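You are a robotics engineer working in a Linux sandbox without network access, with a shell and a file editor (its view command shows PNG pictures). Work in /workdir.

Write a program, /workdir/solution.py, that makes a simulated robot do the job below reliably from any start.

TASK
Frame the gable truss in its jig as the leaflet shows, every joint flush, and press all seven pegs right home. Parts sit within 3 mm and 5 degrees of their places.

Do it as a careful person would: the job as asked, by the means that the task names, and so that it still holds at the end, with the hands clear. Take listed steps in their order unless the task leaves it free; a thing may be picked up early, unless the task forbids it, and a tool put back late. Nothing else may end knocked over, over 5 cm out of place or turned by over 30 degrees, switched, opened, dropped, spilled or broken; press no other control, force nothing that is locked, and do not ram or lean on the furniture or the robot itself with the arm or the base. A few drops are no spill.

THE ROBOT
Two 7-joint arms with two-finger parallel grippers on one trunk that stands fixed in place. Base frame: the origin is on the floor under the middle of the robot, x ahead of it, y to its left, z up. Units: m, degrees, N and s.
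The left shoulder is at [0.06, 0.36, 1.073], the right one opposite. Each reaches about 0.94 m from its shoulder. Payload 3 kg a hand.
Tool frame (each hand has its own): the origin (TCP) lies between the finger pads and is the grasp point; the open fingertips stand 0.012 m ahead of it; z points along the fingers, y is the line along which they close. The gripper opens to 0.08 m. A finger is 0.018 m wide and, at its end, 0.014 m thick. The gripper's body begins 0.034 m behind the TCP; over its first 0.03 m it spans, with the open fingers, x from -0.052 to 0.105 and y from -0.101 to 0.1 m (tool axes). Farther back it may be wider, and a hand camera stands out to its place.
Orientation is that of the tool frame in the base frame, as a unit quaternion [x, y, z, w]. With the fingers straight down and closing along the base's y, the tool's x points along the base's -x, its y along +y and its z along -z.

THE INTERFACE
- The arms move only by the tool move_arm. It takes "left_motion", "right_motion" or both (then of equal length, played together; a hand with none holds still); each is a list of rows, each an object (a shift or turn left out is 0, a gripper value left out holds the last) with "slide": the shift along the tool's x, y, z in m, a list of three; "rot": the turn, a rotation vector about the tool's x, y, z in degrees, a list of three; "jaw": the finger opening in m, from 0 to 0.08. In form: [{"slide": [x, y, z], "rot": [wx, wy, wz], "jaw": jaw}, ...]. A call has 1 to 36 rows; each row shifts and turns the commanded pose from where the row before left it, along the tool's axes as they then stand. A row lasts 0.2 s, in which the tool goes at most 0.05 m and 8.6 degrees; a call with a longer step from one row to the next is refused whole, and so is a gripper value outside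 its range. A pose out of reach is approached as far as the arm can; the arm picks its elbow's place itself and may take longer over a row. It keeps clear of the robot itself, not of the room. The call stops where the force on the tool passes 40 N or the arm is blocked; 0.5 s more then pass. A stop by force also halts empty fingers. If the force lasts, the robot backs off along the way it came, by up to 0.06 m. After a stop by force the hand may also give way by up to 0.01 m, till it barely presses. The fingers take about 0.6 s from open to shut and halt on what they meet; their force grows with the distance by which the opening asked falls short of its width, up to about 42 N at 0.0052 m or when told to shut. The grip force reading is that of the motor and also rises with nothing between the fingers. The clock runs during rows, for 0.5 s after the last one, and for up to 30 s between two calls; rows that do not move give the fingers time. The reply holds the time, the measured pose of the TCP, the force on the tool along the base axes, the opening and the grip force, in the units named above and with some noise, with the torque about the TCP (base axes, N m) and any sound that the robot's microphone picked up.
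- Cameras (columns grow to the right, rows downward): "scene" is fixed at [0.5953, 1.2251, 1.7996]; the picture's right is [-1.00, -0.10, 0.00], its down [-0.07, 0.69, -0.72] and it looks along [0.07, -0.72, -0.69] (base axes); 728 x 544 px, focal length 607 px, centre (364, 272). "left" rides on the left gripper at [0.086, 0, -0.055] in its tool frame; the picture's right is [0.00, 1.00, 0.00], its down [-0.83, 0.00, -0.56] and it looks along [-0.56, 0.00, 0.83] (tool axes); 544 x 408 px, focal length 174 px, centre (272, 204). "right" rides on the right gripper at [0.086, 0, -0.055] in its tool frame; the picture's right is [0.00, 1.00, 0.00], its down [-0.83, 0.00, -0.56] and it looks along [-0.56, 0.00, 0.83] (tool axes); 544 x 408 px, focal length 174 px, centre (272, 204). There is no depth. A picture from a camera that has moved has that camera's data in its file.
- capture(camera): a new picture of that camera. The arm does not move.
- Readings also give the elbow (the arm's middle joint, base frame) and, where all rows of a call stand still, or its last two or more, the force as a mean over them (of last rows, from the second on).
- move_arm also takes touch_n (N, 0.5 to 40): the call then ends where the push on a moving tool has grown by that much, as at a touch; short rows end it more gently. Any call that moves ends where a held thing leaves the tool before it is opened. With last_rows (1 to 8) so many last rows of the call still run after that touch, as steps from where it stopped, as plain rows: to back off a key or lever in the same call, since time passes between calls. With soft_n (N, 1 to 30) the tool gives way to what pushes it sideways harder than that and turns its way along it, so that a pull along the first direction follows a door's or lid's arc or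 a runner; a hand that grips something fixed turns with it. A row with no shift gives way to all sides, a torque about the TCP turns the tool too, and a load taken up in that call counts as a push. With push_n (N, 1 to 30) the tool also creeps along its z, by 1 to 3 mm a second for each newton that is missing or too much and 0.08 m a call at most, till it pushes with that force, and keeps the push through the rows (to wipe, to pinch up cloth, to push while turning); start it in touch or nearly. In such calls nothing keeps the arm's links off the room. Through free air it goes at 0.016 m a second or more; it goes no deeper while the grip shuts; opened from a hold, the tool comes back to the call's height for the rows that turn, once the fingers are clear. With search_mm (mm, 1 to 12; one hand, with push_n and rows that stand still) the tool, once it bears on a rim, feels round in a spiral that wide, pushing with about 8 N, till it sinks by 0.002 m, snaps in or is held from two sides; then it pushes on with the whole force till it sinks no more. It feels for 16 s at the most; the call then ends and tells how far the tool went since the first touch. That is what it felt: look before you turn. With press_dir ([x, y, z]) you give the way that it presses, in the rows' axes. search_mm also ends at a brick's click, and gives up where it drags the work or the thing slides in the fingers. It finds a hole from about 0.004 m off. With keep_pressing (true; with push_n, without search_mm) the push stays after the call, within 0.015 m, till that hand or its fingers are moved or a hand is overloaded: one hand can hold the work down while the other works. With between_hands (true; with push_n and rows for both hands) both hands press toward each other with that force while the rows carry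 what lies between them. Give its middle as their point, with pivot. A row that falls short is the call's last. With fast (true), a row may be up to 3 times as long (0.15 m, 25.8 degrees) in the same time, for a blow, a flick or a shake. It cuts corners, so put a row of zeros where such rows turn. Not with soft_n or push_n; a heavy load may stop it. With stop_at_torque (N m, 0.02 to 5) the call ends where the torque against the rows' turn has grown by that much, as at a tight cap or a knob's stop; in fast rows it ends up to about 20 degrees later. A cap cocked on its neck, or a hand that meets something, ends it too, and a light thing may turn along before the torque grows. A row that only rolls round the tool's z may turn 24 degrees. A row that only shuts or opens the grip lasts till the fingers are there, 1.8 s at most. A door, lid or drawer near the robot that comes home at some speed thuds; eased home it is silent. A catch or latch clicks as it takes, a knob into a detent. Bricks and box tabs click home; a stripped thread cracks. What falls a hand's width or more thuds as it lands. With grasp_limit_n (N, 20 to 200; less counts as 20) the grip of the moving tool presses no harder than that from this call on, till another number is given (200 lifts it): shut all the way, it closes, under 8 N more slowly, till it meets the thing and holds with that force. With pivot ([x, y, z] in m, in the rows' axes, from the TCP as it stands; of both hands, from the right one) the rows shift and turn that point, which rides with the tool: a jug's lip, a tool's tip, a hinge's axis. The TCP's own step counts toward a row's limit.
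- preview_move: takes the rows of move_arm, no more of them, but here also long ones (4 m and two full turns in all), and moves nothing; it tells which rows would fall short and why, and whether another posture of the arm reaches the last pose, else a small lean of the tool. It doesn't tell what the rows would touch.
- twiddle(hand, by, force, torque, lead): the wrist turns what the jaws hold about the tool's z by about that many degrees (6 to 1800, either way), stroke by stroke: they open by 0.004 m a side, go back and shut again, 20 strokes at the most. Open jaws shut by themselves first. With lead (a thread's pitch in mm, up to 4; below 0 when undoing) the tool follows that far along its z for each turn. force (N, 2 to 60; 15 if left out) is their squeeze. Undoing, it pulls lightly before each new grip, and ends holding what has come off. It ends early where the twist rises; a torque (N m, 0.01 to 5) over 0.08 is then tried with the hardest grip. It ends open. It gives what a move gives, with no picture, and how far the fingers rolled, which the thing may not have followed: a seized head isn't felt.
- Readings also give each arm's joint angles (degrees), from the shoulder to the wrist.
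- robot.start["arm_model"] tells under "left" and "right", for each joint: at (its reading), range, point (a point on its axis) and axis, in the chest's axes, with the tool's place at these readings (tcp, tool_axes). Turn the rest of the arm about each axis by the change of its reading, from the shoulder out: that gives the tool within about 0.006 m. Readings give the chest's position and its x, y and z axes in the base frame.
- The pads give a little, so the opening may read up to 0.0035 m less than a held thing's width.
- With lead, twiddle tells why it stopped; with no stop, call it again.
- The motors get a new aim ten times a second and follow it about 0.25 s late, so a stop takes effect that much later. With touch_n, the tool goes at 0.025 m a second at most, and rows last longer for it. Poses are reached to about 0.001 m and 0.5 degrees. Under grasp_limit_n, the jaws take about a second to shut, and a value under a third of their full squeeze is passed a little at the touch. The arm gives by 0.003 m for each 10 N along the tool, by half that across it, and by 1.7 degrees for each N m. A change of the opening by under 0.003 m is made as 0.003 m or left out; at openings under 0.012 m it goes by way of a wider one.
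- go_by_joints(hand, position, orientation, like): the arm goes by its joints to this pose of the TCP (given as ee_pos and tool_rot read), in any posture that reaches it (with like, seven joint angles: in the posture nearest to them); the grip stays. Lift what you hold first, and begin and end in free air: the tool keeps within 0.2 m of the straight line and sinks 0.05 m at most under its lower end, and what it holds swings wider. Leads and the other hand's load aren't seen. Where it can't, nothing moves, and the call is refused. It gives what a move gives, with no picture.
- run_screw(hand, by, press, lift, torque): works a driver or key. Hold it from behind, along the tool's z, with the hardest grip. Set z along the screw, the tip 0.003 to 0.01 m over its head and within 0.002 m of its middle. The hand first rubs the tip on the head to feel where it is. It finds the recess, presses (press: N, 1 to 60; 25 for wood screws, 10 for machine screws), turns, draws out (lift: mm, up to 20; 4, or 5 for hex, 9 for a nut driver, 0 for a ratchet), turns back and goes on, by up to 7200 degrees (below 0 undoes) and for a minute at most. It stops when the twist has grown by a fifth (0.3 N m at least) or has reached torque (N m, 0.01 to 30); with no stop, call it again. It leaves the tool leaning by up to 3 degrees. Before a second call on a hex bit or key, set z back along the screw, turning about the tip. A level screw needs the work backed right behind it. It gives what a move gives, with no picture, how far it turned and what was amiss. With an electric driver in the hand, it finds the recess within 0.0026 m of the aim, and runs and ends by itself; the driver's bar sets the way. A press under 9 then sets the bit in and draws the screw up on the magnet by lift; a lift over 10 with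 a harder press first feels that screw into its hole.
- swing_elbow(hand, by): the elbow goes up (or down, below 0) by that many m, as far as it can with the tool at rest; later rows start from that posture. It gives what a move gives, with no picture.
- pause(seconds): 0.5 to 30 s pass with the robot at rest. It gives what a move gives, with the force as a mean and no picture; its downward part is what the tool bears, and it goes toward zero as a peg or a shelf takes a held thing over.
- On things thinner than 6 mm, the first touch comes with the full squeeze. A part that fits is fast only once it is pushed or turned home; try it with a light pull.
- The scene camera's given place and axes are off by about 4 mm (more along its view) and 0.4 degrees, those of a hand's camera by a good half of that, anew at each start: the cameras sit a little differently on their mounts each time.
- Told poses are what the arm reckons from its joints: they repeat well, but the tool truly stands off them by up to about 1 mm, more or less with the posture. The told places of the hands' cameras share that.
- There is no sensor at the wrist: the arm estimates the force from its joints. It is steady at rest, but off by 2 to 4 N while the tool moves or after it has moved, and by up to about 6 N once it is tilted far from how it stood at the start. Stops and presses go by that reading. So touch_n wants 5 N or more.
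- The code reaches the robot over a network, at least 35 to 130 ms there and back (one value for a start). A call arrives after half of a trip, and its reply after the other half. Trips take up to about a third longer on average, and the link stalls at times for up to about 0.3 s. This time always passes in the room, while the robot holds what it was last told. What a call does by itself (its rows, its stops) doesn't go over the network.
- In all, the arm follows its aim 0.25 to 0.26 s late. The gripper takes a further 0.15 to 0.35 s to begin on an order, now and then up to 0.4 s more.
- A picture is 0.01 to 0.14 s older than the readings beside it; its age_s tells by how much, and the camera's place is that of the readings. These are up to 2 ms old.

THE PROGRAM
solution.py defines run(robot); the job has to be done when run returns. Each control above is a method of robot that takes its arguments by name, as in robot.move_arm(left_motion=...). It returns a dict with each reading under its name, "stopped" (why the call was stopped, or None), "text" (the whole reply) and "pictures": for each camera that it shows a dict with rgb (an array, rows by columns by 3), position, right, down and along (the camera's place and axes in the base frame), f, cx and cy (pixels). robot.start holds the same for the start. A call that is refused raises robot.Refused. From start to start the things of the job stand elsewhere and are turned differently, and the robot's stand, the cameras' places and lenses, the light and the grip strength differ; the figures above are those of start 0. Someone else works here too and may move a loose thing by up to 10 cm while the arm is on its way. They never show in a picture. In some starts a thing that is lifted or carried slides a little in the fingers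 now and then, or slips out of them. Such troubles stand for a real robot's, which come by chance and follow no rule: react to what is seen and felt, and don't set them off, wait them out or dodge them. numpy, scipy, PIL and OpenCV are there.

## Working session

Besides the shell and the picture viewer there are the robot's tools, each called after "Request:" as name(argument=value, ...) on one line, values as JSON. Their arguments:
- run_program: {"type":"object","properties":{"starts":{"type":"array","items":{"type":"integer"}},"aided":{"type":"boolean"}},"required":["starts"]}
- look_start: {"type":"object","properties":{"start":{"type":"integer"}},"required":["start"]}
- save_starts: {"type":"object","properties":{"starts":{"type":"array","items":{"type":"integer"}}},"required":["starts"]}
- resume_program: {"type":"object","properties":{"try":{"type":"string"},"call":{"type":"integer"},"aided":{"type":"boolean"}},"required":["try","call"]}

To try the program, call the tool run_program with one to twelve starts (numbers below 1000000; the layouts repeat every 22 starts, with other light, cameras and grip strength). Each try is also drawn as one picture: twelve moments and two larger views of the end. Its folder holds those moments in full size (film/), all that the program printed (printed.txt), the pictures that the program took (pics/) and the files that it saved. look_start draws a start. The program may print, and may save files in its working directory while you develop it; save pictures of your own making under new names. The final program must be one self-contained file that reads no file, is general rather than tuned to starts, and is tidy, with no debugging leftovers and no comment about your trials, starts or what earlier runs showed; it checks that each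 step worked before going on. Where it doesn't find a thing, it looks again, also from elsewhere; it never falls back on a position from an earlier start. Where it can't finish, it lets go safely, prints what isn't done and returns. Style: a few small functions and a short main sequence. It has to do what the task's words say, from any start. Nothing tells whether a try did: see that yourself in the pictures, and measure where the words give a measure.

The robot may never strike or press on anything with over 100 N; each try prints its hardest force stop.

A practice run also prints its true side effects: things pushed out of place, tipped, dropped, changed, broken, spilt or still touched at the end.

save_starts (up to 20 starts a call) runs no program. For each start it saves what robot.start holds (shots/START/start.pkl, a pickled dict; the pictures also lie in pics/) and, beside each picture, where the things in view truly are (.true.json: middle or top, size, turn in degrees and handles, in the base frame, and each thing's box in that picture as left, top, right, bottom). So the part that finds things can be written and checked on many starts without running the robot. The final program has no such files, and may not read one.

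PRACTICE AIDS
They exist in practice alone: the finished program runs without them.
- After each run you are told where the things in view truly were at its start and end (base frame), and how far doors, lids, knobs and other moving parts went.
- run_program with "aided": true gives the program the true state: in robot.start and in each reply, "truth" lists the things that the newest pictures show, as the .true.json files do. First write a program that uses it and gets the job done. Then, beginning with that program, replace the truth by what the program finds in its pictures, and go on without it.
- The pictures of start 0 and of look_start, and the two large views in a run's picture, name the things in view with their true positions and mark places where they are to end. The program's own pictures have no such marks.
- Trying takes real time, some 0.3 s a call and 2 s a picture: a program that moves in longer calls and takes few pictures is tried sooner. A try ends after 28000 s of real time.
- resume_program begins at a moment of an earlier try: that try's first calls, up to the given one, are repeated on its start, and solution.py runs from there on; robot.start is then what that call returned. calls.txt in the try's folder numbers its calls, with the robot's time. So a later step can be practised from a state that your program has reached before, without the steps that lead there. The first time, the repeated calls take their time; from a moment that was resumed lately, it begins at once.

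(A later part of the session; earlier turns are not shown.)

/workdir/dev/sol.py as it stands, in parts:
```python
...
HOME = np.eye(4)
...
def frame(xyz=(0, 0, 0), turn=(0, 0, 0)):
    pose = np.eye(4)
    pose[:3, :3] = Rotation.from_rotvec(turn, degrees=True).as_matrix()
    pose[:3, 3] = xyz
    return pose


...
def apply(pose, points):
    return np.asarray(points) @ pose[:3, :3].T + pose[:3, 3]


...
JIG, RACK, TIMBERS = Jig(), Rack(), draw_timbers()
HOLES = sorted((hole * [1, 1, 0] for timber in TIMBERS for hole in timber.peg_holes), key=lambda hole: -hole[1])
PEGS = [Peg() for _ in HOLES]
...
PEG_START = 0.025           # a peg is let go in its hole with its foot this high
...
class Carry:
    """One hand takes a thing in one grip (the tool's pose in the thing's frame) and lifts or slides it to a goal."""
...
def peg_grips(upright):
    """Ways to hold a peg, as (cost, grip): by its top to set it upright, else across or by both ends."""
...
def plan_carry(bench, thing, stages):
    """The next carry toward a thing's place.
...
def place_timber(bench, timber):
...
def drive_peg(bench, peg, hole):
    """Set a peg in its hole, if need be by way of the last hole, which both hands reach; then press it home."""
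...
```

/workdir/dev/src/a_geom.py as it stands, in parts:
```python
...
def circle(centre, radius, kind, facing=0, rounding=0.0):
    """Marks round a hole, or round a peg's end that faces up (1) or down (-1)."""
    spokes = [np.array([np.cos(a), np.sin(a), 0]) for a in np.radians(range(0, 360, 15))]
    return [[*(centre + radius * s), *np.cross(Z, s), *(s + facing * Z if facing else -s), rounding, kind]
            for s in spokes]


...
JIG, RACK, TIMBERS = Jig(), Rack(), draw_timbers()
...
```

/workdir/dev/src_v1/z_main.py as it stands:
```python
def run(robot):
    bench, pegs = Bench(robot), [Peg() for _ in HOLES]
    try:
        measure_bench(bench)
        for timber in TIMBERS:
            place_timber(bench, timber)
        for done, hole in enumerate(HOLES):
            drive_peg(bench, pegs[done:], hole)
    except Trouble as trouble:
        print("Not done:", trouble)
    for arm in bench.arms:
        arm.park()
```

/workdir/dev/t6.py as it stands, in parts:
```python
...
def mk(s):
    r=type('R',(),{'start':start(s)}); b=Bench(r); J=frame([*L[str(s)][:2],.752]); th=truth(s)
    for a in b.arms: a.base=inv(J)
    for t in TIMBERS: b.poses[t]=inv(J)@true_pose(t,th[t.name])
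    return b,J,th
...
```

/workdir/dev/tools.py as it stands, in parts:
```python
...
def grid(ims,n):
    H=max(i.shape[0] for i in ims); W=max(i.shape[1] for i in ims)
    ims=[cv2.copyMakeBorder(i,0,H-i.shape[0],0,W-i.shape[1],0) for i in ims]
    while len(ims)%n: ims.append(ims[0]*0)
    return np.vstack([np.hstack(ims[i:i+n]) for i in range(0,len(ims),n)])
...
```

```bash
cd /workdir/dev; cat src/e_pegs.py src/z_main.py
```

```text
# ---------------------------------------------------------------- carrying

CARRY_HEIGHT = 0.064        # a carried thing's underside passes over the truss and the pegs
HOVER = 0.05                # a held thing is lined up this far over its goal
PEG_START = 0.025           # a peg is let go in its hole with its foot this high


def grip_width(thing, grip):
    return PEG_LENGTH if abs(grip[2, 1]) > 0.9 else thing.width


def finger_room(bench, thing, pose, grip):
    """How much wider than the thing the fingers can open there; 0 if the hand does not fit."""
    return next((gap for gap in (0.016, 0.006)
                 if not bench.clashes(apply(pose @ grip, hand_points(grip_width(thing, grip) + gap)), thing)), 0)


def offset(thing, pose, goal=HOME):
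    """How far a thing's worst point is from the goal: sideways, and in height."""
    gaps = apply(pose, thing.core) - apply(goal, thing.core)
    return norm(gaps[:, :2], axis=1).max(), abs(gaps[:, 2]).max()


class Carry:
    """One hand takes a thing in one grip (the tool's pose in the thing's frame) and lifts or slides it to a goal."""

    def __init__(self, bench, thing, arm, grip, goal, lifted):
        self.bench, self.thing, self.arm, self.grip, self.goal, self.lifted = bench, thing, arm, grip, goal, lifted
        self.width = grip_width(thing, grip)
        self.bias = HOME        # from where the thing is to where the camera, close beside it, makes it out to be

    def run(self):
        """Returns whether the thing is seen where the hand left it."""
        if self.grasp():
            self.bench.racked = [peg for peg in self.bench.racked if peg is not self.thing]
            self.lift_and_lower() if self.lifted else self.slide()
            self.bench.poses[self.thing] = self.arm.tool @ inv(self.grip)
        return self.let_go()

    def grasp(self):
        bench, thing, arm = self.bench, self.thing, self.bench.use(self.arm)
        tool, gap = bench.poses[thing] @ self.grip, finger_room(bench, thing, bench.poses[thing], self.grip)
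        arm.travel(raised(tool, max(0.03, 0.076 - tool[2, 3])), min(self.width + gap, OPEN))
        if not bench.refit(thing, bench.look(arm), (6, 6, 1.5, 1, 1, 3 if thing in TIMBERS else 0.01), 11):
            return False
        tool = bench.poses[thing] @ self.grip
        arm.move(raised(tool, max(0.027, 0.055 - tool[2, 3])))
        arm.move(tool, step=0.004, touch_n=10)
        if (arm.tool - tool)[2, 3] > 0.003 or not arm.close_on(self.width):
            return False
        if thing in TIMBERS:
            known = self.grip
            self.measure()
            self.bias = frame(thing.axis * ((known - self.grip)[:3, 3] @ thing.axis))
            self.grip = known
        return True

    def measure(self):
        """See how the thing sits in the fingers and, for a peg over a hole, just where that is."""
        bench, thing = self.bench, self.thing
        bench.poses[thing] = self.arm.tool @ inv(self.grip)
        view = bench.look(self.arm)
        bench.poses[thing] = self.arm.tool @ inv(self.grip) @ self.bias
        bench.refit(thing, view, (6, 1, 4, 0.7, 5, 1 if thing in TIMBERS else 0.01), 16)
        self.grip = self.bias @ inv(bench.poses[thing]) @ self.arm.tool
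        if thing in PEGS and self.goal[2, 2] > 0.9:
            hole, share = fit(PEG_HOLE, raised(self.goal, -PEG_START), [view], (3, 3, 0.01, 0.01, 0.01, 0.01), 5)
            if share > 0.6:
                self.goal = raised(hole, PEG_START)

    def slide(self):
        way = (self.goal - self.bench.poses[self.thing]) @ self.thing.centre
        self.arm.move(frame(way[:3, 3] * [1, 1, 0]) @ self.arm.tool, step=0.012)

    def lift_and_lower(self):
        """Carry the thing over its goal and ease it down, trying a little to each side where it catches."""
        arm, tool = self.arm, self.goal @ self.grip
        arm.move(raised(arm.tool, 0.025), step=0.008)
        arm.travel(raised(tool, HOVER), height=CARRY_HEIGHT + (tool - self.goal)[2, 3], step=0.025)
        for aside in 0.0015 * np.array([0 * X, X, -X, Y, -Y, 2 * X, -2 * X, 0 * X]):
            for _ in range(3):
                if not arm.holds(self.width):
                    return
                arm.move(raised(tool, HOVER), step=0.01)
                before = self.grip
                self.measure()
                tool = frame((self.goal @ self.thing.centre)[:3, :3] @ aside * [1, 1, 0]) @ self.goal @ self.grip
                if max(offset(self.thing, inv(self.grip), inv(before))) < 0.006:
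                    break
            arm.move(raised(tool, HOVER - 0.005), step=0.005)
            arm.move(raised(tool, -0.005), step=0.003, touch_n=10)
            if (arm.tool - tool)[2, 3] < 0.004:
                return

    def let_go(self):
        arm, held = self.arm, self.arm.holds(self.width)
        arm.set_jaw(min(max(arm.jaw, self.width + 0.006, arm.width + 0.006 * (arm.jaw == 0)), OPEN))
        arm.move(raised(arm.tool, max(0.03, 0.105 - arm.tool[2, 3])), step=0.012)
        return held and self.bench.refit(self.thing, self.bench.look(arm), (2, 2, 5, 1, 1, 1), 11)


# ---------------------------------------------------------------- planning

def timber_grips(timber, lifted):
    """Ways to hold a timber, as (cost, grip). To slide it, any hold will do."""
    leeway, cants = (0.045, [0]) if lifted else (0.2, [0, -8, 8])
    high = THICK - 0.01 - timber.centre[2, 3]
    spots = [(0, 0, 0)] + [(shift, 0, high) for shift in timber.shifts if 0 < abs(shift) <= leeway]
    grips = [(5 * (spot[0] / leeway) ** 2 + abs(lean) / 10 + abs(cant) + 200 * rise,
              timber.centre @ pointing_down(spot + rise * Z, flip, lean) @ frame(turn=cant * X))
             for spot, rise, flip, lean, cant in itertools.product(spots, (0, 0.006), (0, 180), range(-24, 31, 6), cants)]
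    return [(cost, grip) for cost, grip in grips if not timber.holds(apply(grip, hand_points(timber.width + 0.016))).any()]


def peg_grips(upright):
    """Ways to hold a peg, as (cost, grip): by its top to set it upright, else across or by both ends."""
    if upright:
        return ([(abs(lean) / 10, Peg.centre @ pointing_down((0, 0, 0), 0, lean)) for lean in range(-30, 43, 6)]
                + [(5, Peg.centre @ pointing_down((-0.0105, 0, -0.003), 0, lean)) for lean in (36, 45)])
    middle = frame(PEG_LENGTH / 2 * Z, -90 * Y)
    return ([(abs(x) * 50 + abs(lean) / 20, middle @ pointing_down((x, 0, 0.0075 + abs(lean) / 8000), 0, lean))
             for x in (0, -0.012, 0.012, -0.024, 0.024) for lean in (0, -20, 20)]
            + [(2 + abs(y) * 200, middle @ pointing_down((0, y, 0.0075), 90)) for y in (0, -0.006, 0.006)])


def alike(thing, pose):
    """The poses that cannot be told from this one: a peg may be turned about its axis, and end for end."""
    if thing not in PEGS:
        return [pose]
    axis = pose[:3, 2]
    level = frame(pose[:3, 3], bearing(axis) * Z) @ frame(turn=np.degrees(np.arctan2(norm(axis[:2]), axis[2])) * Y)
    return [level @ flip @ frame(turn=spin * Z)
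            for flip in (HOME, frame(PEG_LENGTH * Z, 180 * X)) for spin in range(0, 360, 15)]


def stance(bench, thing, arm, grip, pose):
    """The easiest way for an arm to hold a thing there in this grip, as (strain, the thing's pose)."""
    ways = [(max(arm.strain(p @ grip), arm.strain(raised(p @ grip, 0.07))) + 5 * abs((p @ grip)[2, 1]), p)
            for p in alike(thing, pose) if (p @ grip)[2, 2] < -0.55]
    return next((way for way in sorted(ways, key=lambda w: w[0])
                 if way[0] < np.inf and finger_room(bench, thing, way[1], grip)), (np.inf, None))


def lies_free(bench, thing, pose, margin):
    """Whether the thing would lie on one level there, on the bench and clear of the others."""
    points = apply(pose, thing.table[::3, :3] / 1000) * [1, 1, 0]
    floors = floor_under(points)
    around = np.vstack([points + d for d in lattice((-margin, margin), (-margin, margin), floors[0] + np.array([0.005, 0.025]))])
    return np.ptp(floors) == 0 and points[:, 0].min() > BENCH_FRONT and not bench.clashes(around, thing)


def resting_places(bench, thing):
    """Free places on and round the board where a thing can wait for another grip."""
    spots = [((0.17, y, 0), yaw) for y in (-0.28, -0.2, 0.2, 0.28) for yaw in range(0, 360, 30)]
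    if thing in PEGS:
        lying = frame(PEG_RADIUS * Z, 90 * Y) @ frame(-PEG_LENGTH / 2 * Z)
    else:
        lying = raised(inv(thing.centre), thing.centre[2, 3])
        spots += [((-0.14, y, BENCH), yaw) for y in (-0.3, -0.2, 0, 0.2) for yaw in (90, -90)]
        spots += [((0.08, y, BENCH), yaw) for y in (-0.42, 0.42) for yaw in (0, 180)]
    poses = [frame(spot, yaw * Z) @ lying for spot, yaw in spots]
    yield from (pose for pose in poses if lies_free(bench, thing, pose, 0.01))


def sliding_places(bench, timber):
    """Places nearer the robot to which a timber can be slid in a straight line."""
    start = bench.poses[timber]
    for yaw in range(90, 271, 15):
        way = [frame(frame(turn=yaw * Z)[:3, 0] * d) @ start for d in np.arange(0.02, 0.15, 0.02)]
        yield from list(itertools.takewhile(lambda pose: lies_free(bench, timber, pose, 0.005), way))[1::2]


def plan_carry(bench, thing, stages):
    """The next carry toward a thing's place.

    Each stage is (goals, grips, whether it is lifted). The first one ends in the place itself; each later one
    is needed only where those before it are out of reach, and ends where one of them can begin.
    """
    def best_from(pose):
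        best = (np.inf, None, None)
        for cost, carry in sorted(carries, key=lambda c: c[0]):
            if cost < best[0]:
                strain, start = stance(bench, thing, carry.arm, carry.grip, pose)
                best = min(best, (cost + strain, carry, start), key=lambda c: c[0])
        return best

    carries = []
    for number, (places, grips, lifted) in enumerate(stages):
        goals = sorted(((4 + 1.5 * best_from(pose)[0] if number else 0, pose) for pose in places), key=lambda g: g[0])
        for arm, (cost, grip) in itertools.product(bench.arms, grips):
            ends = ((onward, *stance(bench, thing, arm, grip, goal)) for onward, goal in goals if onward < np.inf)
            for onward, strain, goal in itertools.islice((end for end in ends if end[1] < np.inf), 3):
                carries.append((cost + onward + strain, Carry(bench, thing, arm, grip, goal, lifted)))
        cost, carry, start = best_from(bench.poses[thing])
        if cost < 5 + 5 * number:
            break
    if carry is None:
        raise Trouble("no hand can take the %s where it lies" % thing.name)
    bench.poses[thing] = start
    return carry
# ---------------------------------------------------------------- the job

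def bring(bench, thing, stages, arrived):
    """Carry a thing on until it is seen to have arrived, seeking it whenever it is not where expected."""
    seen = thing in bench.poses
    for _ in range(12):
        if not seen:
            bench.seek(thing)
        if arrived(bench.poses[thing]):
            return
        seen = plan_carry(bench, thing, stages()).run()
    raise Trouble("the %s would not go into its place" % thing.name)


def place_timber(bench, timber):
    def stages():
        yield [HOME], timber_grips(timber, True), True
        yield resting_places(bench, timber), timber_grips(timber, True), True
        yield sliding_places(bench, timber), timber_grips(timber, False), False

    bring(bench, timber, stages, lambda pose: np.less(offset(timber, pose), (0.003, 0.004)).all())


def drive_peg(bench, peg, hole):
    """Set a peg in its hole, if need be by way of the last hole, which both hands reach; then press it home."""
    def stages():
        yield [frame(hole + PEG_START * Z)], peg_grips(True), True
        yield [frame(HOLES[-1] + PEG_START * Z)], peg_grips(True), True
        yield resting_places(bench, peg), peg_grips(False), True

    def arrived(pose):
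        ends = apply(pose, [0 * Z, PEG_LENGTH * Z]) - hole
        return norm(ends[:, :2], axis=1).max() < 0.008 and ends[:, 2].min() < 0.031

    bring(bench, peg, stages, arrived)
    press_peg(bench, peg, hole)


def press_peg(bench, peg, hole):
    """Push a peg that stands in its hole right home with the shut fingertips."""
    carry = plan_carry(bench, peg, [([frame(hole + PEG_START * Z)], peg_grips(True), True)])
    arm, tool = bench.use(carry.arm), carry.goal @ carry.grip
    tool[:3, 3] = hole + PEG_LENGTH * Z - 0.013 * tool[:3, 2]
    arm.snaps = 0
    for _ in range(3):
        arm.travel(raised(tool, 0.035), 0)
        arm.move(raised(tool, 0.008), step=0.003, touch_n=8)
        arm.press(33)
        home = arm.snaps and (arm.tool - tool)[2, 3] < 0.007
        arm.move(raised(tool, 0.035), step=0.02)
        if home:
            bench.poses[peg] = frame(hole)
            return
    raise Trouble("a peg would not go home")


def run(robot):
    bench = Bench(robot)
    try:
        measure_bench(bench)
        for timber in TIMBERS:
            place_timber(bench, timber)
        for peg, hole in zip(PEGS, HOLES):
            drive_peg(bench, peg, hole)
    except Trouble as trouble:
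        print("Not done:", trouble)
    for arm in bench.arms:
        arm.park()
```

```bash
cd /workdir/dev; cat dbg.py; cat lg.sh; cat t6.py; cat t9.py; cat t13.py; cat mkres.py; cat tools.py; cat ed.py; cat mo.py; cat rp.py; cat sh.py
```

```text
import pickle as _pk, sys as _sys, time as _time
np.set_printoptions(precision=1, suppress=True, linewidth=200)
_LOG=open('log.txt','w'); _N=[0]; _FITS=[]; _VIEWS={}
def _log(*a): print(*a,file=_LOG,flush=True)
def _ps(T,C=HOME): return '%s %s'%((T@C)[:3,3]*1000,np.array2string(turn_of(T),precision=2))
class _Robot:
    def __init__(s,r): s.r=r; s.start=r.start; s.Refused=r.Refused
    def __getattr__(s,n):
        def call(**k):
            out=getattr(s.r,n)(**k); _N[0]+=1
            if n=='capture': out['pictures'][k['camera']]['id']=_N[0]
            if 'truth' in out: _Robot.truth=out['truth']
            return out
        return call
_vi=View.__init__
def _vinit(s,picture,base=HOME,mount=HOME,jaw=None):
    _vi(s,picture,base,mount,jaw); s.id=picture.get('id',-len(_VIEWS)-1); _VIEWS[s.id]=({k:v for k,v in picture.items() if k!='rgb'},jaw)
View.__init__=_vinit
_fit=fit
def fit(shape,guess,views,slack,reach,others=()):
    p,sh=_fit(shape,guess,views,slack,reach,others); who=_sys._getframe(1).f_code.co_name
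    nm=lambda s:'hole' if s is PEG_HOLE else getattr(s,'name',type(s).__name__)
    if not who.startswith(('<','find','best_fit','restock')):
        _FITS.append((nm(shape),guess,[(v.id,v.pose) for v in views],slack,reach,[(nm(o),q) for o,q in others],p))
        d=inv(guess@shape.centre)@p@shape.centre
        if who!='look' or sh<.6: _log('   fit#%d'%(len(_FITS)-1),who,nm(shape),[v.id for v in views],'%.2f'%sh,'d',_ps(d),'' if shape is JIG else 'at %s %s'%(((p@shape.centre)-shape.centre)[:3,3]*1000,np.array2string(turn_of(p),precision=2)))
    return p,sh
_send=Arm.send
_KEYS=('time','left_','right_','chest','left joints','right joints')
def _asend(s,rows,**o):
    r=_send(s,rows,**o); e=(s.told()-s.aim)[:3,3]*1000
    extra=[l for l in s.reading['text'].split('\n') if not l.startswith(_KEYS)]
    _log(_N[0],s.side[0],_sys._getframe(2).f_code.co_name,s.tool[:3,3]*1000,'w%.1f'%(s.width*1000),'F',s.reading[s.side+'_wrist_force'],{k:v for k,v in o.items() if k!='press_dir'} or '',('LAG %s %s'%(e,s.reading[s.side+'_joint angles'])) if norm(e)>2.5 else '',(r or '').replace('the force on the tool ','').split(';')[0].split('(the')[0].replace('stopped in','STOP'),[x for x in extra if not (r and r in x) and 'stops so far' not in x] or '')
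    _snap(Bench.me)
    return r
Arm.send=_asend
def _trace(name,show):
    f=globals().get(name)
    if f is None: return
    def g(*a,**k):
        out=f(*a,**k); _log('>>',name,show(a,out)); _snap(Bench.me); return out
    globals()[name]=g
def _gs(t,g):
    g=inv(t.centre)@g; return '%s lean %d y%+d'%(g[:3,3]*1000,round(-np.degrees(np.arcsin(np.clip(g[2,0],-1,1)))),round(g[1,1]))
_trace('best_fit',lambda a,o:(a[0].name,[v.id for v in a[2]],round(float(o[1]),2),o[0] is not None and _ps(o[0],a[0].centre)))
_trace('plan_carry',lambda a,o:(a[1].name,o.arm.side,_gs(a[1],o.grip),_ps(o.goal),o.lifted))
_trace('place_timber',lambda a,o:(a[1].name,np.array(offset(a[1],a[0].poses[a[1]]))*1000))
_trace('press_peg',lambda a,o:a[2]*1000)
_rs=Bench.restock
def _restock(s,v): _rs(s,v); _log('>> restock',len(s.racked))
Bench.restock=_restock
_ALL=TIMBERS+PEGS+[RACK]
_SNAP={}
def _snap(b):
    _SNAP[_N[0]]=([{k:getattr(a,k) for k in ('base','mount','shift','twist','aim','jaw','balance')} for a in b.arms],{_ALL.index(t):p for t,p in b.poses.items()},[_ALL.index(t) for t in b.racked])
_bi=Bench.__init__
def _binit(s,r): _bi(s,r); Bench.me=s
Bench.__init__=_binit
_run=run
def run(robot):
    t=_time.time()
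    try: _run(_Robot(robot))
    finally:
        _pk.dump((_FITS,_VIEWS,[(a.base,a.mount,a.balance) for a in Bench.me.arms],_SNAP),open('fits.pkl','wb')); print('real s',int(_time.time()-t))
#!/bin/bash
# lg.sh run [from to]: condensed log
r=${1%%.*}; s=${1#*.}; [ "$s" = "$1" ] && s="*"; f=$(ls -d /workdir/runs/$(printf %03d $r)_start$s)/log.txt
if [ -n "$2" ]; then awk -v a=$2 -v b=$3 '/^[0-9]+ /{n=$1} n>=a&&n<=b' $f | grep -v "look Jig" | sed 's/  */ /g; s/(\(left\|right\) hand): //; s/changed by as much as was asked//' | cut -c1-190
else grep -E ">>|limit|left the|blocked|LAG|heard|\] 0\.[0-6]|reach" $f | grep -v "look Jig" | sed 's/  */ /g; s/(\(left\|right\) hand): //; s/changed by as much as was asked//' | cut -c1-190; fi
from tools import start
from sol import *
import json,time
np.set_printoptions(precision=0,suppress=True,linewidth=150)
L=json.load(open('jigs.json'))
def truth(s):
    th={}
    for k in (s,s+22):
      if k<40:
        for c in ['scene','left','right']:
            for t in json.load(open(f'../shots/{k}/pics/000_{c}.true.json'))['things']: th.setdefault(t['name'],t)
    return th
def true_pose(t,d):
    o=np.vstack(t.outline); mid=(o.min(0)+o.max(0))/2
    flip={'tie beam':180,'left strut':180}.get(t.name,0)
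    return frame(d['centre'],(d['yaw']+flip)*Z)@frame([-mid[0],-mid[1],t.centre[2,3]-.019])@inv(t.centre)
def mk(s):
    r=type('R',(),{'start':start(s)}); b=Bench(r); J=frame([*L[str(s)][:2],.752]); th=truth(s)
    for a in b.arms: a.base=inv(J)
    for t in TIMBERS: b.poses[t]=inv(J)@true_pose(t,th[t.name])
    return b,J,th
if __name__=='__main__':
  for s in range(22):
    b,J,th=mk(s); out=[]; t0=time.time()
    for t in TIMBERS:
        try:
          for k in range(3):
            arm,grip,goal,lifted=plan_carry(b,t); g=inv(t.centre)@grip
            out.append('%s%+d/%+d%s%s'%(arm.side[0],round(g[0,3]*1000),round(-np.degrees(np.arcsin(g[2,0]))),'S'*(not lifted),'>'*(goal is not HOME))); b.poses[t]=goal
            if goal is HOME: break
        except Trouble: out.append('FAIL'); b.poses[t]=HOME
    print(s,' '.join(out),round(time.time()-t0,1))
from t6 import *
def tpegs(s):
    out=[]
    for k in (s,s+22):
      if k<40:
        for c in ['scene','left','right']:
            for t in json.load(open(f'../shots/{k}/pics/000_{c}.true.json'))['things']:
                if t['name']=='oak peg' and all(norm(np.subtract(t['centre'],o))>.01 for o in out): out.append(t['centre'])
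    return out
for s in range(22):
    b,J,th=mk(s); out=[]; t0=time.time(); P=tpegs(s)
    for t in TIMBERS: b.poses[t]=HOME
    P.sort(key=lambda p:norm(p-b.arms[1].shoulder)); pegs=[Peg() for _ in P]
    for p,c in zip(pegs,P): b.poses[p]=inv(J)@frame((*c[:2],.748))
    c=np.mean([b.poses[p][:2,3] for p in pegs],0)*1000 if P else 0
    for p,h in zip(pegs,HOLES):
        try:
          for k in range(3):
            arm,grip,st,goal,tg=plan_peg(b,p,h)
            out.append('%s%+d(%d,%d)%s'%(arm.side[0],round(-np.degrees(np.arcsin(grip[2,0]))),arm.posture(st@grip)[1],arm.posture(goal@grip)[1],'>'*(tg is not h))); b.poses[p]=goal
            if tg is h: break
        except Trouble: out.append('FAIL')
        b.poses[p]=frame(h[1]*[1,1,0])
    print(s,J[:2,3]*1000,c,' '.join(out).replace('+0(0,0)',''),round(time.time()-t0,1))
from rp import *
R={}
def cast(n,side):
    r=R.setdefault(n,Run(n)); out=[]
    for i in [i for i in sorted(r.files) if side in r.files[i] and i<23][-4:]:
        v=r.view(i); P=lattice(np.arange(.05,.24,.01),np.arange(-.3,.3,.01),[0]); px=v.project(P); ok=sample(v.free,px)>0
        c=sample(v.rgb,px[ok]); out.append(c[c.max(1)<250])
    c=np.median(np.vstack(out),0); g=np.array([220,206,180])/c
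    return g/g[1]
def get(n,i):
    r=R.setdefault(n,Run(n)); v=r.view(i); side='left' if 'left' in r.files[i] else 'right'
    v.rgb=np.float32(v.rgb*cast(n if n!='13' else '9',side)); return v
if __name__=='__main__':
  ims=[]
  for n,i in (('14.1',595),('14.1',597),('14.2',537),('14.2',530),('13',202),('14.2',237),('14.4',221),('14.5',108)):
    v=get(n,i); w,g,l=tones(cv2.GaussianBlur(v.rgb,(0,0),.7))
    y=w+g; t=(y+g-np.interp(l,(4.4,5,5.5),(.22,.17,.09)))
    ims+=[np.uint8(np.clip(v.rgb[:,:,::-1],0,255))[:300,72:472],cv2.applyColorMap(np.uint8(np.clip(t*1000+128,0,255)),cv2.COLORMAP_JET)[:300,72:472]]
  cv2.imwrite('/tmp/o.png',grid(ims,4))
# mkres.py run call : writes res.py that restores the program's state at that call
import sys,pickle,glob,base64
a=sys.argv[1].split('.'); d=glob.glob('/workdir/runs/%03d_start%s'%(int(a[0]),(a+['*'])[1]))[0]; n=int(sys.argv[2])
S=pickle.load(open(d+'/fits.pkl','rb'))[3]; k=max(i for i in S if i<=n); print(d,k)
open('res.py','w').write(f'''import base64 as _b64
_STATE=_pk.loads(_b64.b64decode({base64.b64encode(pickle.dumps(S[k]))!r}))
def measure_bench(bench):
    _N[0]={n}
    for a,d in zip(bench.arms,_STATE[0]): a.__dict__.update(d)
    if 'left_ee_pos' not in bench.robot.start:
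        for a in bench.arms: a.send([{{}}])
    bench.poses={{_ALL[n]:p for n,p in _STATE[1].items()}}; bench.racked=[_ALL[n] for n in _STATE[2]]
_dp=drive_peg
def drive_peg(b,p,h):
    if p not in b.poses or norm(b.poses[p]-frame(h))>1e-6: _dp(b,p,h)
''')
import numpy as np, cv2, pickle, json, glob
from scipy.spatial.transform import Rotation as Rot
def proj(p,X):
    d=np.asarray(X)-p['position']; z=d@p['along']
    return np.stack([p['cx']+p['f']*(d@p['right'])/z-0.5,p['cy']+p['f']*(d@p['down'])/z-0.5],-1),z
def ortho(p,z,c,size,res,yaw=0):
    # picture: up = +x(local), left = +y(local); size=(sx,sy)
    h,w=int(size[0]/res),int(size[1]/res)
    a=(h/2-np.arange(h)-.5)*res; b=(w/2-np.arange(w)-.5)*res
    A,B=np.meshgrid(a,b,indexing='ij'); t=np.radians(yaw)
    X=np.stack([c[0]+A*np.cos(t)-B*np.sin(t),c[1]+A*np.sin(t)+B*np.cos(t),A*0+z],-1)
    uv,zz=proj(p,X); uv[zz<0]=-10
    return cv2.remap(np.ascontiguousarray(p['rgb'][:,:,::-1]),uv[...,0].astype('f'),uv[...,1].astype('f'),cv2.INTER_CUBIC)
def start(s): return pickle.load(open(f'/workdir/shots/{s}/start.pkl','rb'))
def shots(run):
    out=[]
    for f in sorted(glob.glob(f'/workdir/runs/{run}/shot*.pkl')):
        r=pickle.load(open(f,'rb')); h=f.split('_')[-1][:-4]; p=dict(r['pictures'][h]); p['hand']=h; p['r']=r
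        out.append(p)
    return out
def grid(ims,n):
    H=max(i.shape[0] for i in ims); W=max(i.shape[1] for i in ims)
    ims=[cv2.copyMakeBorder(i,0,H-i.shape[0],0,W-i.shape[1],0) for i in ims]
    while len(ims)%n: ims.append(ims[0]*0)
    return np.vstack([np.hstack(ims[i:i+n]) for i in range(0,len(ims),n)])
def gn(res,x,scale,nprior=0,it=4,eps=1e-3):
    x=np.array(x,float)
    r=res(x); J=np.stack([(res(x+eps*e)-r)/eps for e in np.eye(len(x))],1); d=np.zeros(len(x))
    for _ in range(it):
        w=1/(1+((r+J@d)/scale)**2)
        if nprior: w[-nprior:]=1
        d=-np.linalg.solve(J.T@(J*w[:,None])+1e-6*np.eye(len(x)),J.T@(w*r))
    return x+d,r+J@d
def sub(f,*pairs):
    f='/workdir/dev/'+f; s=open(f).read()
    for a,b in zip(pairs[::2],pairs[1::2]):
        assert s.count(a)==1,(s.count(a),a)
        s=s.replace(a,b)
    open(f,'w').write(s)
def between(f,a,b,new):
    f='/workdir/dev/'+f; s=open(f).read(); i=s.index(a); j=s.index(b,i+1) if b else len(s)
    open(f,'w').write(s[:i]+new+s[j:])
# mo.py run:fit ...
import sys
from rp import *
ims=[];R={}
for a in sys.argv[1:]:
    n,ks=a.split(':'); r=R.setdefault(n,Run(n))
    for k in ks.split(','):
        sh,g,vs,slack,reach,oth,p=r.refit(int(k)); q,share=fit(sh,g,vs,slack,reach,oth)
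        print(n,k,getattr(sh,'name',''),'%.2f'%share,(q@sh.centre-sh.centre)[:3,3]*1000,turn_of(q))
        small=not isinstance(sh,(Timber,Jig))
        im=overlay(vs[0],[(sh,q)],oth,5 if small else 2,m=25)
        f=min(520/im.shape[1],400/im.shape[0]); im=cv2.resize(im,None,fx=f,fy=f,interpolation=cv2.INTER_AREA)
        cv2.putText(im,'%s:%s %.2f'%(n,k,share),(60,14),0,.5,(0,255,255),1); ims.append(im)
cv2.imwrite('/tmp/o.png',grid(ims,3 if max(i.shape[1] for i in ims)>400 else 4))
# replay helpers
import pickle,glob,cv2,numpy as np
from PIL import Image
import sol
from sol import *
from tools import grid
np.set_printoptions(precision=1,suppress=True,linewidth=180)
def shape(n): return {**{t.name:t for t in TIMBERS},'Jig':JIG,'peg':Peg(),'stub':PEGS[0],'peg block':RACK,'hole':PEG_HOLE}[n]
class Run:
    def __init__(s,name):
        a=str(name).split('.'); s.dir=glob.glob('/workdir/runs/%03d_start%s'%(int(a[0]),(a+['*'])[1]))[0]
        s.fits,s.views,s.arms=pickle.load(open(s.dir+'/fits.pkl','rb'))[:3]
        s.poses={}; s.snap=pickle.load(open(s.dir+'/fits.pkl','rb'))[-1]
        fs=sorted((f for f in glob.glob(s.dir+'/pics/*.png') if '/000_' not in f),key=lambda f:int(f.split('/')[-1].split('_')[0]))
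        ids=sorted(i for i in s.views if i>0); s.files=dict(zip(ids[::-1],fs[::-1]))
        for f in s.fits:
            for i,p in f[2]:
                s.poses[i]=inv(f[6])@p if f[0]=='Jig' else p
    def view(s,i,pose=None):
        f=s.files[i]; pic,jaw=s.views[i]
        pic=dict(pic,rgb=np.array(Image.open(f).convert('RGB')))
        b,m,*w=s.arms['right' in f] if 'scene' not in f else (s.arms[0][0],HOME)
        v=View(pic,b,m,jaw); v.id=i; v.rgb*=w[0] if w else 1
        if pose is not None: v.pose=pose
        elif i in s.poses: v.pose=s.poses[i]
        return v
    def refit(s,k):
        n,g,vs,slack,reach,oth,p=s.fits[k]
        return shape(n),g,[s.view(i,q) for i,q in vs],slack,reach,[(shape(o),q) for o,q in oth],p
def overlay(v,items,others=(),sc=2,reach=2,crop=True,m=25):
    im=cv2.resize(np.uint8(v.rgb[:,:,::-1]),None,fx=sc,fy=sc,interpolation=cv2.INTER_CUBIC); allp=[]
    for sh,pose in items:
        pts,pix,nrm,found,kinds=match(v,sh,pose,reach,others)
        if not len(pts): continue
        q=v.project(apply(pose,pts)); allp.append(q)
        for a,b,f in zip(q,pix,found):
            c=(0,255,0) if f and norm(a-b)<1.3 else (0,0,255) if not f else (255,0,255)
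            cv2.circle(im,tuple(np.int32((a+.5)*sc)),1,c,-1)
    if crop and allp:
        q=np.vstack(allp); lo=np.maximum(0,np.int32((q.min(0)-m)*sc)); hi=np.int32((q.max(0)+m)*sc); im=im[lo[1]:hi[1],lo[0]:hi[0]].copy()
    cv2.putText(im,str(v.id),(3,14),0,.5,(255,255,255),2); cv2.putText(im,str(v.id),(3,14),0,.5,(0,0,0),1)
    return im
def showfits(run,ks,out='/tmp/o.png',sc=2,n=3,guess=False):
    ims=[]
    for k in ks:
        sh,g,vs,slack,reach,oth,p=run.refit(k); q,share=fit(sh,g,vs,slack,reach,oth)
        print(k,getattr(sh,'name',''),'%.2f'%share,(q@sh.centre-sh.centre)[:3,3]*1000,turn_of(q))
        ims+=[overlay(v,[(sh,g if guess else q)],oth,sc) for v in vs]
    cv2.imwrite(out,grid(ims,n))
if __name__=='__main__':
    import sys
    showfits(Run(sys.argv[1]),[int(a) for a in sys.argv[2:]])
import sys
from rp import *
r=Run(sys.argv[1]); crop=sys.argv[2]=='c'; ids=[int(a) for a in sys.argv[3:]] or sorted(r.files)
ims=[]
for i in ids:
    im=cv2.imread(r.files[i])
    if crop: im=cv2.resize(im[130:345,172:372],None,fx=2,fy=2,interpolation=cv2.INTER_CUBIC)
    else: im=cv2.resize(im,(544,408))
    cv2.putText(im,str(i),(3,14),0,.5,(255,255,255),2); cv2.putText(im,str(i),(3,14),0,.5,(0,0,0),1); ims.append(im)
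cv2.imwrite('/tmp/o.png',grid(ims,4 if crop else 3))
```

View /workdir/start0/pics/000_scene.png

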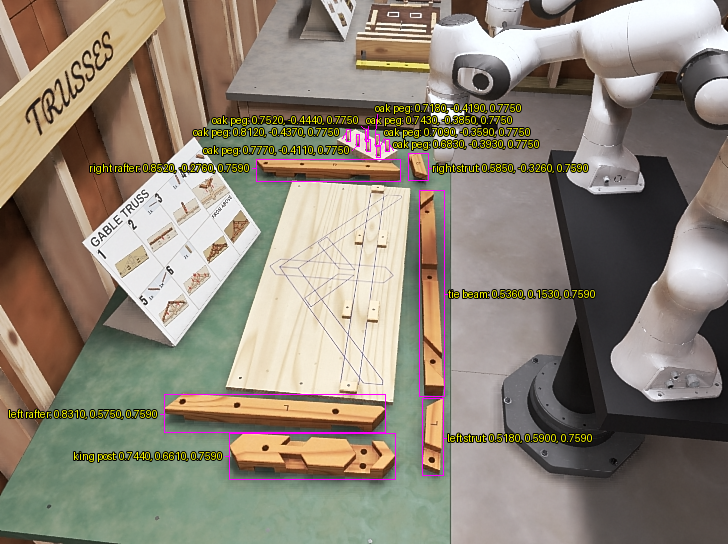

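```bash
cd /workdir/dev; python3 - <<'E'
import json
d=json.load(open('../shots/1/pics/000_scene.true.json'))
for t in d['things']: print(t)
E
ls ../runs | tail -12
```

```text
{'name': 'tie beam', 'centre': [0.492, 0.195, 0.759], 'size': [0.67, 0.038, 0.038], 'yaw': -90.0, 'tilt': 0, 'foot_top_z': [0.74, 0.778], 'box': [373, 177, 477, 365]}
{'name': 'king post', 'centre': [0.745, 0.776, 0.759], 'size': [0.312, 0.057, 0.038], 'yaw': 22.0, 'tilt': 0, 'foot_top_z': [0.74, 0.778], 'box': [90, 395, 282, 437]}
{'name': 'left strut', 'centre': [0.503, 0.678, 0.759], 'size': [0.148, 0.032, 0.038], 'yaw': -94.0, 'tilt': 0, 'foot_top_z': [0.74, 0.778], 'box': [317, 380, 373, 461]}
{'name': 'right strut', 'centre': [0.486, -0.251, 0.759], 'size': [0.148, 0.032, 0.038], 'yaw': -91.0, 'tilt': 0, 'foot_top_z': [0.74, 0.778], 'box': [471, 155, 493, 181]}
{'name': 'left rafter', 'centre': [0.758, 0.631, 0.759], 'size': [0.436, 0.038, 0.038], 'yaw': -6.0, 'tilt': 0, 'foot_top_z': [0.74, 0.778], 'box': [132, 308, 334, 406]}
{'name': 'right rafter', 'centre': [0.726, -0.417, 0.759], 'size': [0.436, 0.038, 0.038], 'yaw': 12.0, 'tilt': 0, 'foot_top_z': [0.74, 0.778], 'box': [352, 117, 489, 142]}
{'name': 'oak peg', 'centre': [0.549, -0.223, 0.775], 'size': [0.012, 0.012, 0.055], 'yaw': -91.0, 'tilt': 0, 'foot_top_z': [0.748, 0.803], 'box': [455, 152, 461, 166]}
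{'name': 'oak peg', 'centre': [0.592, -0.224, 0.775], 'size': [0.012, 0.012, 0.055], 'yaw': -91.0, 'tilt': 0, 'foot_top_z': [0.748, 0.803], 'box': [441, 149, 446, 163]}
{'name': 'oak peg', 'centre': [0.635, -0.225, 0.775], 'size': [0.012, 0.012, 0.055], 'yaw': -91.0, 'tilt': 0, 'foot_top_z': [0.748, 0.803], 'box': [426, 147, 431, 160]}
{'name': 'oak peg', 'centre': [0.678, -0.226, 0.775], 'size': [0.012, 0.012, 0.055], 'yaw': -91.0, 'tilt': 0, 'foot_top_z': [0.748, 0.803], 'box': [412, 144, 417, 157]}
{'name': 'oak peg', 'centre': [0.549, -0.265, 0.775], 'size': [0.012, 0.012, 0.055], 'yaw': -91.0, 'tilt': 0, 'foot_top_z': [0.748, 0.803], 'box': [460, 146, 465, 159]}
{'name': 'oak peg', 'centre': [0.592, -0.266, 0.775], 'size': [0.012, 0.012, 0.055], 'yaw': -91.0, 'tilt': 0, 'foot_top_z': [0.748, 0.803], 'box': [445, 143, 450, 156]}
{'name': 'oak peg', 'centre': [0.635, -0.267, 0.775], 'size': [0.012, 0.012, 0.055], 'yaw': -91.0, 'tilt': 0, 'foot_top_z': [0.748, 0.803], 'box': [431, 141, 436, 154]}
{'name': 'peg block', 'centre': [0.613, -0.245, 0.754], 'size': [0.085, 0.18, 0.028], 'yaw': -91.0, 'tilt': 0, 'foot_top_z': [0.74, 0.768], 'box': [403, 146, 472, 178]}
008_start19
009_start19
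010_start19
011_start19
012_start19
013_start19
014_start0
014_start1
014_start2
014_start3
014_start4
014_start5
```

```bash
cd /workdir/dev; cat > t16.py <<'E'
# planner on all layouts with true poses
from t6 import *
import sys
def gs(t,g):
    g=inv(t.centre)@g; return '%+d/%+d%s'%(round(g[0,3]*1000),round(-np.degrees(np.arcsin(np.clip(g[2,0],-1,1)))),'^'*(g[2,3]>0.0055 and t.name!='tie beam'))
def mk2(s):
    b,J,th=mk(s)
    if 'peg block' in th:
        d=th['peg block']; b.poses[RACK]=inv(J)@frame((*d['centre'][:2],.74),d['yaw']*Z)
        sh=apply(b.arms[1].base,b.arms[1].shoulder)
        b.poses.update(zip(PEGS,sorted((b.poses[RACK]@frame(x) for x in RACK.slots),key=lambda p:norm(p[:3,3]-sh))[1:]))
    return b,J,th
import sol
def fake_run(c):
    out.append('%s%s%s%s'%(c.arm.side[0],gs(c.thing,c.grip),'S'*(not c.lifted),''))
    c.bench.poses[c.thing]=c.goal; return True
Carry.run=fake_run
def fake_press(b,p,h):
    c=plan_carry(b,p,[([frame(h+PEG_START*Z)],peg_grips(True),True)]); out.append('P%s%s|'%(c.arm.side[0],gs(p,c.grip))); b.poses[p]=frame(h)
sol.press_peg=fake_press
if __name__=='__main__':
  for s in map(int,sys.argv[1:]):
    b,J,th=mk2(s); out=[]; t0=time.time(); tm=0
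    for t in TIMBERS:
        t1=time.time()
        try: place_timber(b,t)
        except Trouble as e: out.append('FAIL'); b.poses[t]=HOME
        out.append('|'); tm=max(tm,time.time()-t1)
    if RACK in b.poses:
      for p,h in zip(PEGS,HOLES):
        t1=time.time()
        try: drive_peg(b,p,h)
        except Trouble as e: out.append('FAIL|'); b.poses[p]=frame(h)
        tm=max(tm,time.time()-t1)
    print(s,' '.join(out).replace('+0/+0',''),round(time.time()-t0,1),round(tm,1),flush=True)
E
(python3 t16.py 0 2 4 6 8 10 12 14 16 18 20 > /tmp/a.txt 2>&1 &  python3 t16.py 1 3 5 7 9 11 13 15 17 19 21 > /tmp/b.txt 2>&1; wait); cat /tmp/a.txt /tmp/b.txt
```

```text
Traceback (most recent call last):
  File "/workdir/dev/t16.py", line 26, in <module>
    try: place_timber(b,t)
         ~~~~~~~~~~~~^^^^^
  File "/workdir/dev/sol.py", line 1012, in place_timber
    bring(bench, timber, stages, lambda pose: np.less(offset(timber, pose), (0.003, 0.004)).all())
    ~~~~~^^^^^^^^^^^^^^^^^^^^^^^^^^^^^^^^^^^^^^^^^^^^^^^^^^^^^^^^^^^^^^^^^^^^^^^^^^^^^^^^^^^^^^^^^
  File "/workdir/dev/sol.py", line 1002, in bring
    seen = plan_carry(bench, thing, stages()).run()
  File "/workdir/dev/t16.py", line 15, in fake_run
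    out.append('%s%s%s%s'%(c.arm.side[0],gs(c.thing,c.grip),'S'*(not c.lifted),''))
                                         ~~^^^^^^^^^^^^^^^^
  File "/workdir/dev/t16.py", line 5, in gs
    g=inv(t.centre)@g; return '%+d/%+d%s'%(round(g[0,3]*1000),round(-np.degrees(np.arcsin(np.clip(g[2,0],-1,1)))),'^'*(g[2,3]>0.0055 and t.name!='tie beam'))
                                                                                                                  ~~~^^~~~~~~~~~~~~~~~~~~~~~~~~~~~~~~~~~~~~~
TypeError: can't multiply sequence by non-int of type 'numpy.bool'
Traceback (most recent call last):
  File "/workdir/dev/t16.py", line 26, in <module>
    try: place_timber(b,t)
         ~~~~~~~~~~~~^^^^^
  File "/workdir/dev/sol.py", line 1012, in place_timber
    bring(bench, timber, stages, lambda pose: np.less(offset(timber, pose), (0.003, 0.004)).all())
    ~~~~~^^^^^^^^^^^^^^^^^^^^^^^^^^^^^^^^^^^^^^^^^^^^^^^^^^^^^^^^^^^^^^^^^^^^^^^^^^^^^^^^^^^^^^^^^
  File "/workdir/dev/sol.py", line 1002, in bring
    seen = plan_carry(bench, thing, stages()).run()
  File "/workdir/dev/t16.py", line 15, in fake_run
    out.append('%s%s%s%s'%(c.arm.side[0],gs(c.thing,c.grip),'S'*(not c.lifted),''))
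                                         ~~^^^^^^^^^^^^^^^^
  File "/workdir/dev/t16.py", line 5, in gs
    g=inv(t.centre)@g; return '%+d/%+d%s'%(round(g[0,3]*1000),round(-np.degrees(np.arcsin(np.clip(g[2,0],-1,1)))),'^'*(g[2,3]>0.0055 and t.name!='tie beam'))
                                                                                                                  ~~~^^~~~~~~~~~~~~~~~~~~~~~~~~~~~~~~~~~~~~~
TypeError: can't multiply sequence by non-int of type 'numpy.bool'
```

```bash
cd /workdir/dev; sed -i "s/'^'\*(g\[2,3\]/'^'*bool(g[2,3]/" t16.py; export OMP_NUM_THREADS=1 OPENBLAS_NUM_THREADS=1
(timeout 550 python3 t16.py 0 2 4 6 8 10 12 14 16 18 20 > /tmp/a.txt 2>&1 &  timeout 550 python3 t16.py 1 3 5 7 9 11 13 15 17 19 21 > /tmp/b.txt 2>&1; wait); cat /tmp/a.txt /tmp/b.txt
```

```text
0 l | l | l | r l+0/+6 | l-15/+6 | r+0/+6 r+0/+6 | r l+0/+6 Pl| r l+0/+6 Pl| r l+0/+24 Pl+0/+24| r+0/+12 Pl| r l+0/+24 Pl+0/+24| r+0/+24 Pl+0/+18| r Pr| 3.5 0.8
2 l | l-130/+30S l+0/+6 | l | r^ l | l-15/+12 | r+0/+6 | l Pl| l+0/+18 Pl| l+0/+6 Pl| r+0/+24 Pl| l+0/+18 Pl| r+0/+30 Pl| r Pr| 4.0 1.8
4 l | l | l | r l | l+0/+12 | r | r l Pl| r l Pl| r l Pl| r+0/+12 Pl| r l+0/+6 Pl+0/+6| r+0/+18 Pl| r Pr| 3.0 0.5
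6 l | l+15/-24 l | l | r+0/+6 l | l | r-15/+0^ | r l+0/+6 Pl| r l+0/+6 Pl| r l+0/+18 Pl+0/+24| r+0/+12 Pl| r l+0/+24 Pl+0/+24| r+0/+24 Pl+0/+12| r Pr| 3.2 0.5
8 r | l | l | l+0/+12^ | l | r | r l Pl| r l Pl| r l Pl+0/+6| r Pr| r l+0/+6 Pl+0/+6| r+0/+6 Pl| r Pl| 2.5 0.4
10 l | l+0/+12 | l | r l | l | r^ | r l Pl| r l Pl| r l Pl| r+0/+12 Pl| r l+0/+6 Pl+0/+6| r+0/+18 Pl| r Pr| 3.1 0.6
12 l | l-96/+12S l+0/+6 | l | l+0/-6 | l-90/+0S l | l-15/+6^ | l+0/+12 Pl| r l Pl| l+0/+24 Pl| r l Pl| r l Pl| r l Pl| r Pl| 12.7 8.2
14 l | l | l | r l | l-15/+0 | r^ | r l Pl| r l Pl| r l Pl+0/+6| r+0/+12 Pl| r l+0/+6 Pl+0/+6| r+0/+18 Pl| r Pr| 3.1 0.6
16 l | l-96/+0S l | l | r l | l | r | r l Pl| r l Pl| r l Pl+0/+6| r+0/+6 Pl| r l+0/+6 Pl+0/+6| r+0/+18 Pl| r Pr| 6.4 3.3
18 l | FAIL | l | l l | l-90/+6S l | l+0/+6^ | l Pl| l+0/+12 Pl| l+0/+6 Pl| l+0/+24 Pl| l+0/+12 Pl| r l Pl| r Pl| 9.4 5.7
20 l | l+30/+12 | l | l | l-15/+0 | r-15/+12^ | l+0/+30 Pl| r l Pl| r l Pl| r l Pl| r l Pl| r l Pl| r Pl| 3.2 0.4
1 l | l+0/+12 | l | l^ | l | r | l Pl| l+0/+12 Pl| l+0/+6 Pl| r+0/+6 Pl| l+0/+12 Pl+0/+6| r+0/+18 Pl| r Pr| 1.6 0.2
3 l | l+114/+0S l | l | l l | l-15/+12 | r-15/+6 l | l Pl| l+0/+6 Pl| l Pl| l+0/+12 Pl| l+0/+6 Pl| l+0/+24 Pl| r Pl| 5.6 2.5
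5 l | l+0/+6 | l | l | l | r+0/+12 | l+0/+30 Pl| r l Pl| r l Pl| r+0/+24 Pl| r l Pl| r+0/+30 Pl| r Pr| 2.3 0.4
7 l | l+15/-18 l | l | r^ l | l-105/+0S l | r | l+0/+30 Pl| r l Pl| r l+0/+18 Pl+0/+18| r+0/+12 Pl| r l+0/+18 Pl+0/+24| r+0/+24 Pl+0/+12| r Pr| 9.8 6.9
9 l | l-130/+0S l+0/+6 | l | l | l+0/+12 | r+0/+12^ | r l Pl| r l Pl| r l Pl| r l Pl| r l Pl| r l Pl| r Pl| 5.7 2.9
11 l | l | l | l+0/-6 | l+0/+6 | r+0/+6^ | l+0/+12 Pl| r l Pl| l+0/+24 Pl| r+0/+18 Pl| r l Pl| r+0/+30 Pl| r Pr| 2.2 0.4
13 l | l+0/+12 | l | l+0/+12 | l | r+0/+6 | r l+0/+6 Pl| r l+0/+6 Pl| r l+0/+24 Pl+0/+24| r+0/+12 Pl| r l+0/+24 Pl+0/+24| r+0/+24 Pl+0/+12| r Pr| 2.4 0.4
15 l-40/+0 | l+0/+6 | l | r^ l | l | r+0/+6 | l+0/+12 Pl| r l Pl| l+0/+24 Pl| r+0/+18 Pl| r l Pl| r+0/+30 Pl| r Pr| 2.8 0.6
17 l | l+15/+12 | l | l^ l | l | r+0/+6 | l+0/+18 Pl| l+0/+12 Pl| l+0/+24 Pl| l+0/+18 Pl| r l Pl| r+0/+30 Pl| r Pr| 2.6 0.6
19 r | l | l | l+0/+12 | l | r | r l Pl| r l Pl| r l+0/+6 Pl+0/+6| r Pr| r l+0/+6 Pl+0/+6| r+0/+12 Pl| r Pl| 2.7 0.4
21 l | l-66/+0S l | l | l | l-105/+6S l | r+0/+6 | l+0/+18 Pl| r l Pl| l+0/+30 Pl| r+0/+24 Pl| r l Pl| r+0/+30 Pl| r Pr| 12.2 7.1
```

```bash
cd /workdir/dev; cat > t17.py <<'E'
from t16 import *
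def draw(b,extra=(),name=''):
    im=np.full((450,900,3),255,np.uint8)
    px=lambda p:np.int32(np.c_[450-p[:,1]*500,300-p[:,0]*500]*8)
    for t,p in [(JIG,HOME)]+list(b.poses.items())+list(extra):
        if t in PEGS: cv2.circle(im,tuple(px(p[None,:3,3])[0]),24,(0,0,255),-1,shift=3); continue
        for o in t.outline: cv2.polylines(im,[px(apply(p@t.centre,np.c_[o,0*o[:,0]]))],True,(0,0,0),1,cv2.LINE_AA,3)
    for a in b.arms:
        s=apply(a.base,a.shoulder); cv2.circle(im,tuple(px(s[None])[0]),int(.795*500*8),(255,0,0),1,cv2.LINE_AA,3)
    cv2.putText(im,name,(5,20),0,.6,(0,0,0),1)
    return im
if __name__=='__main__':
    from tools import grid
    cv2.imwrite('/tmp/o.png',grid([draw(mk2(s)[0],name=str(s)) for s in (18,3,17,2)],2))
E
python3 t17.py
```

```text
(no output)
```

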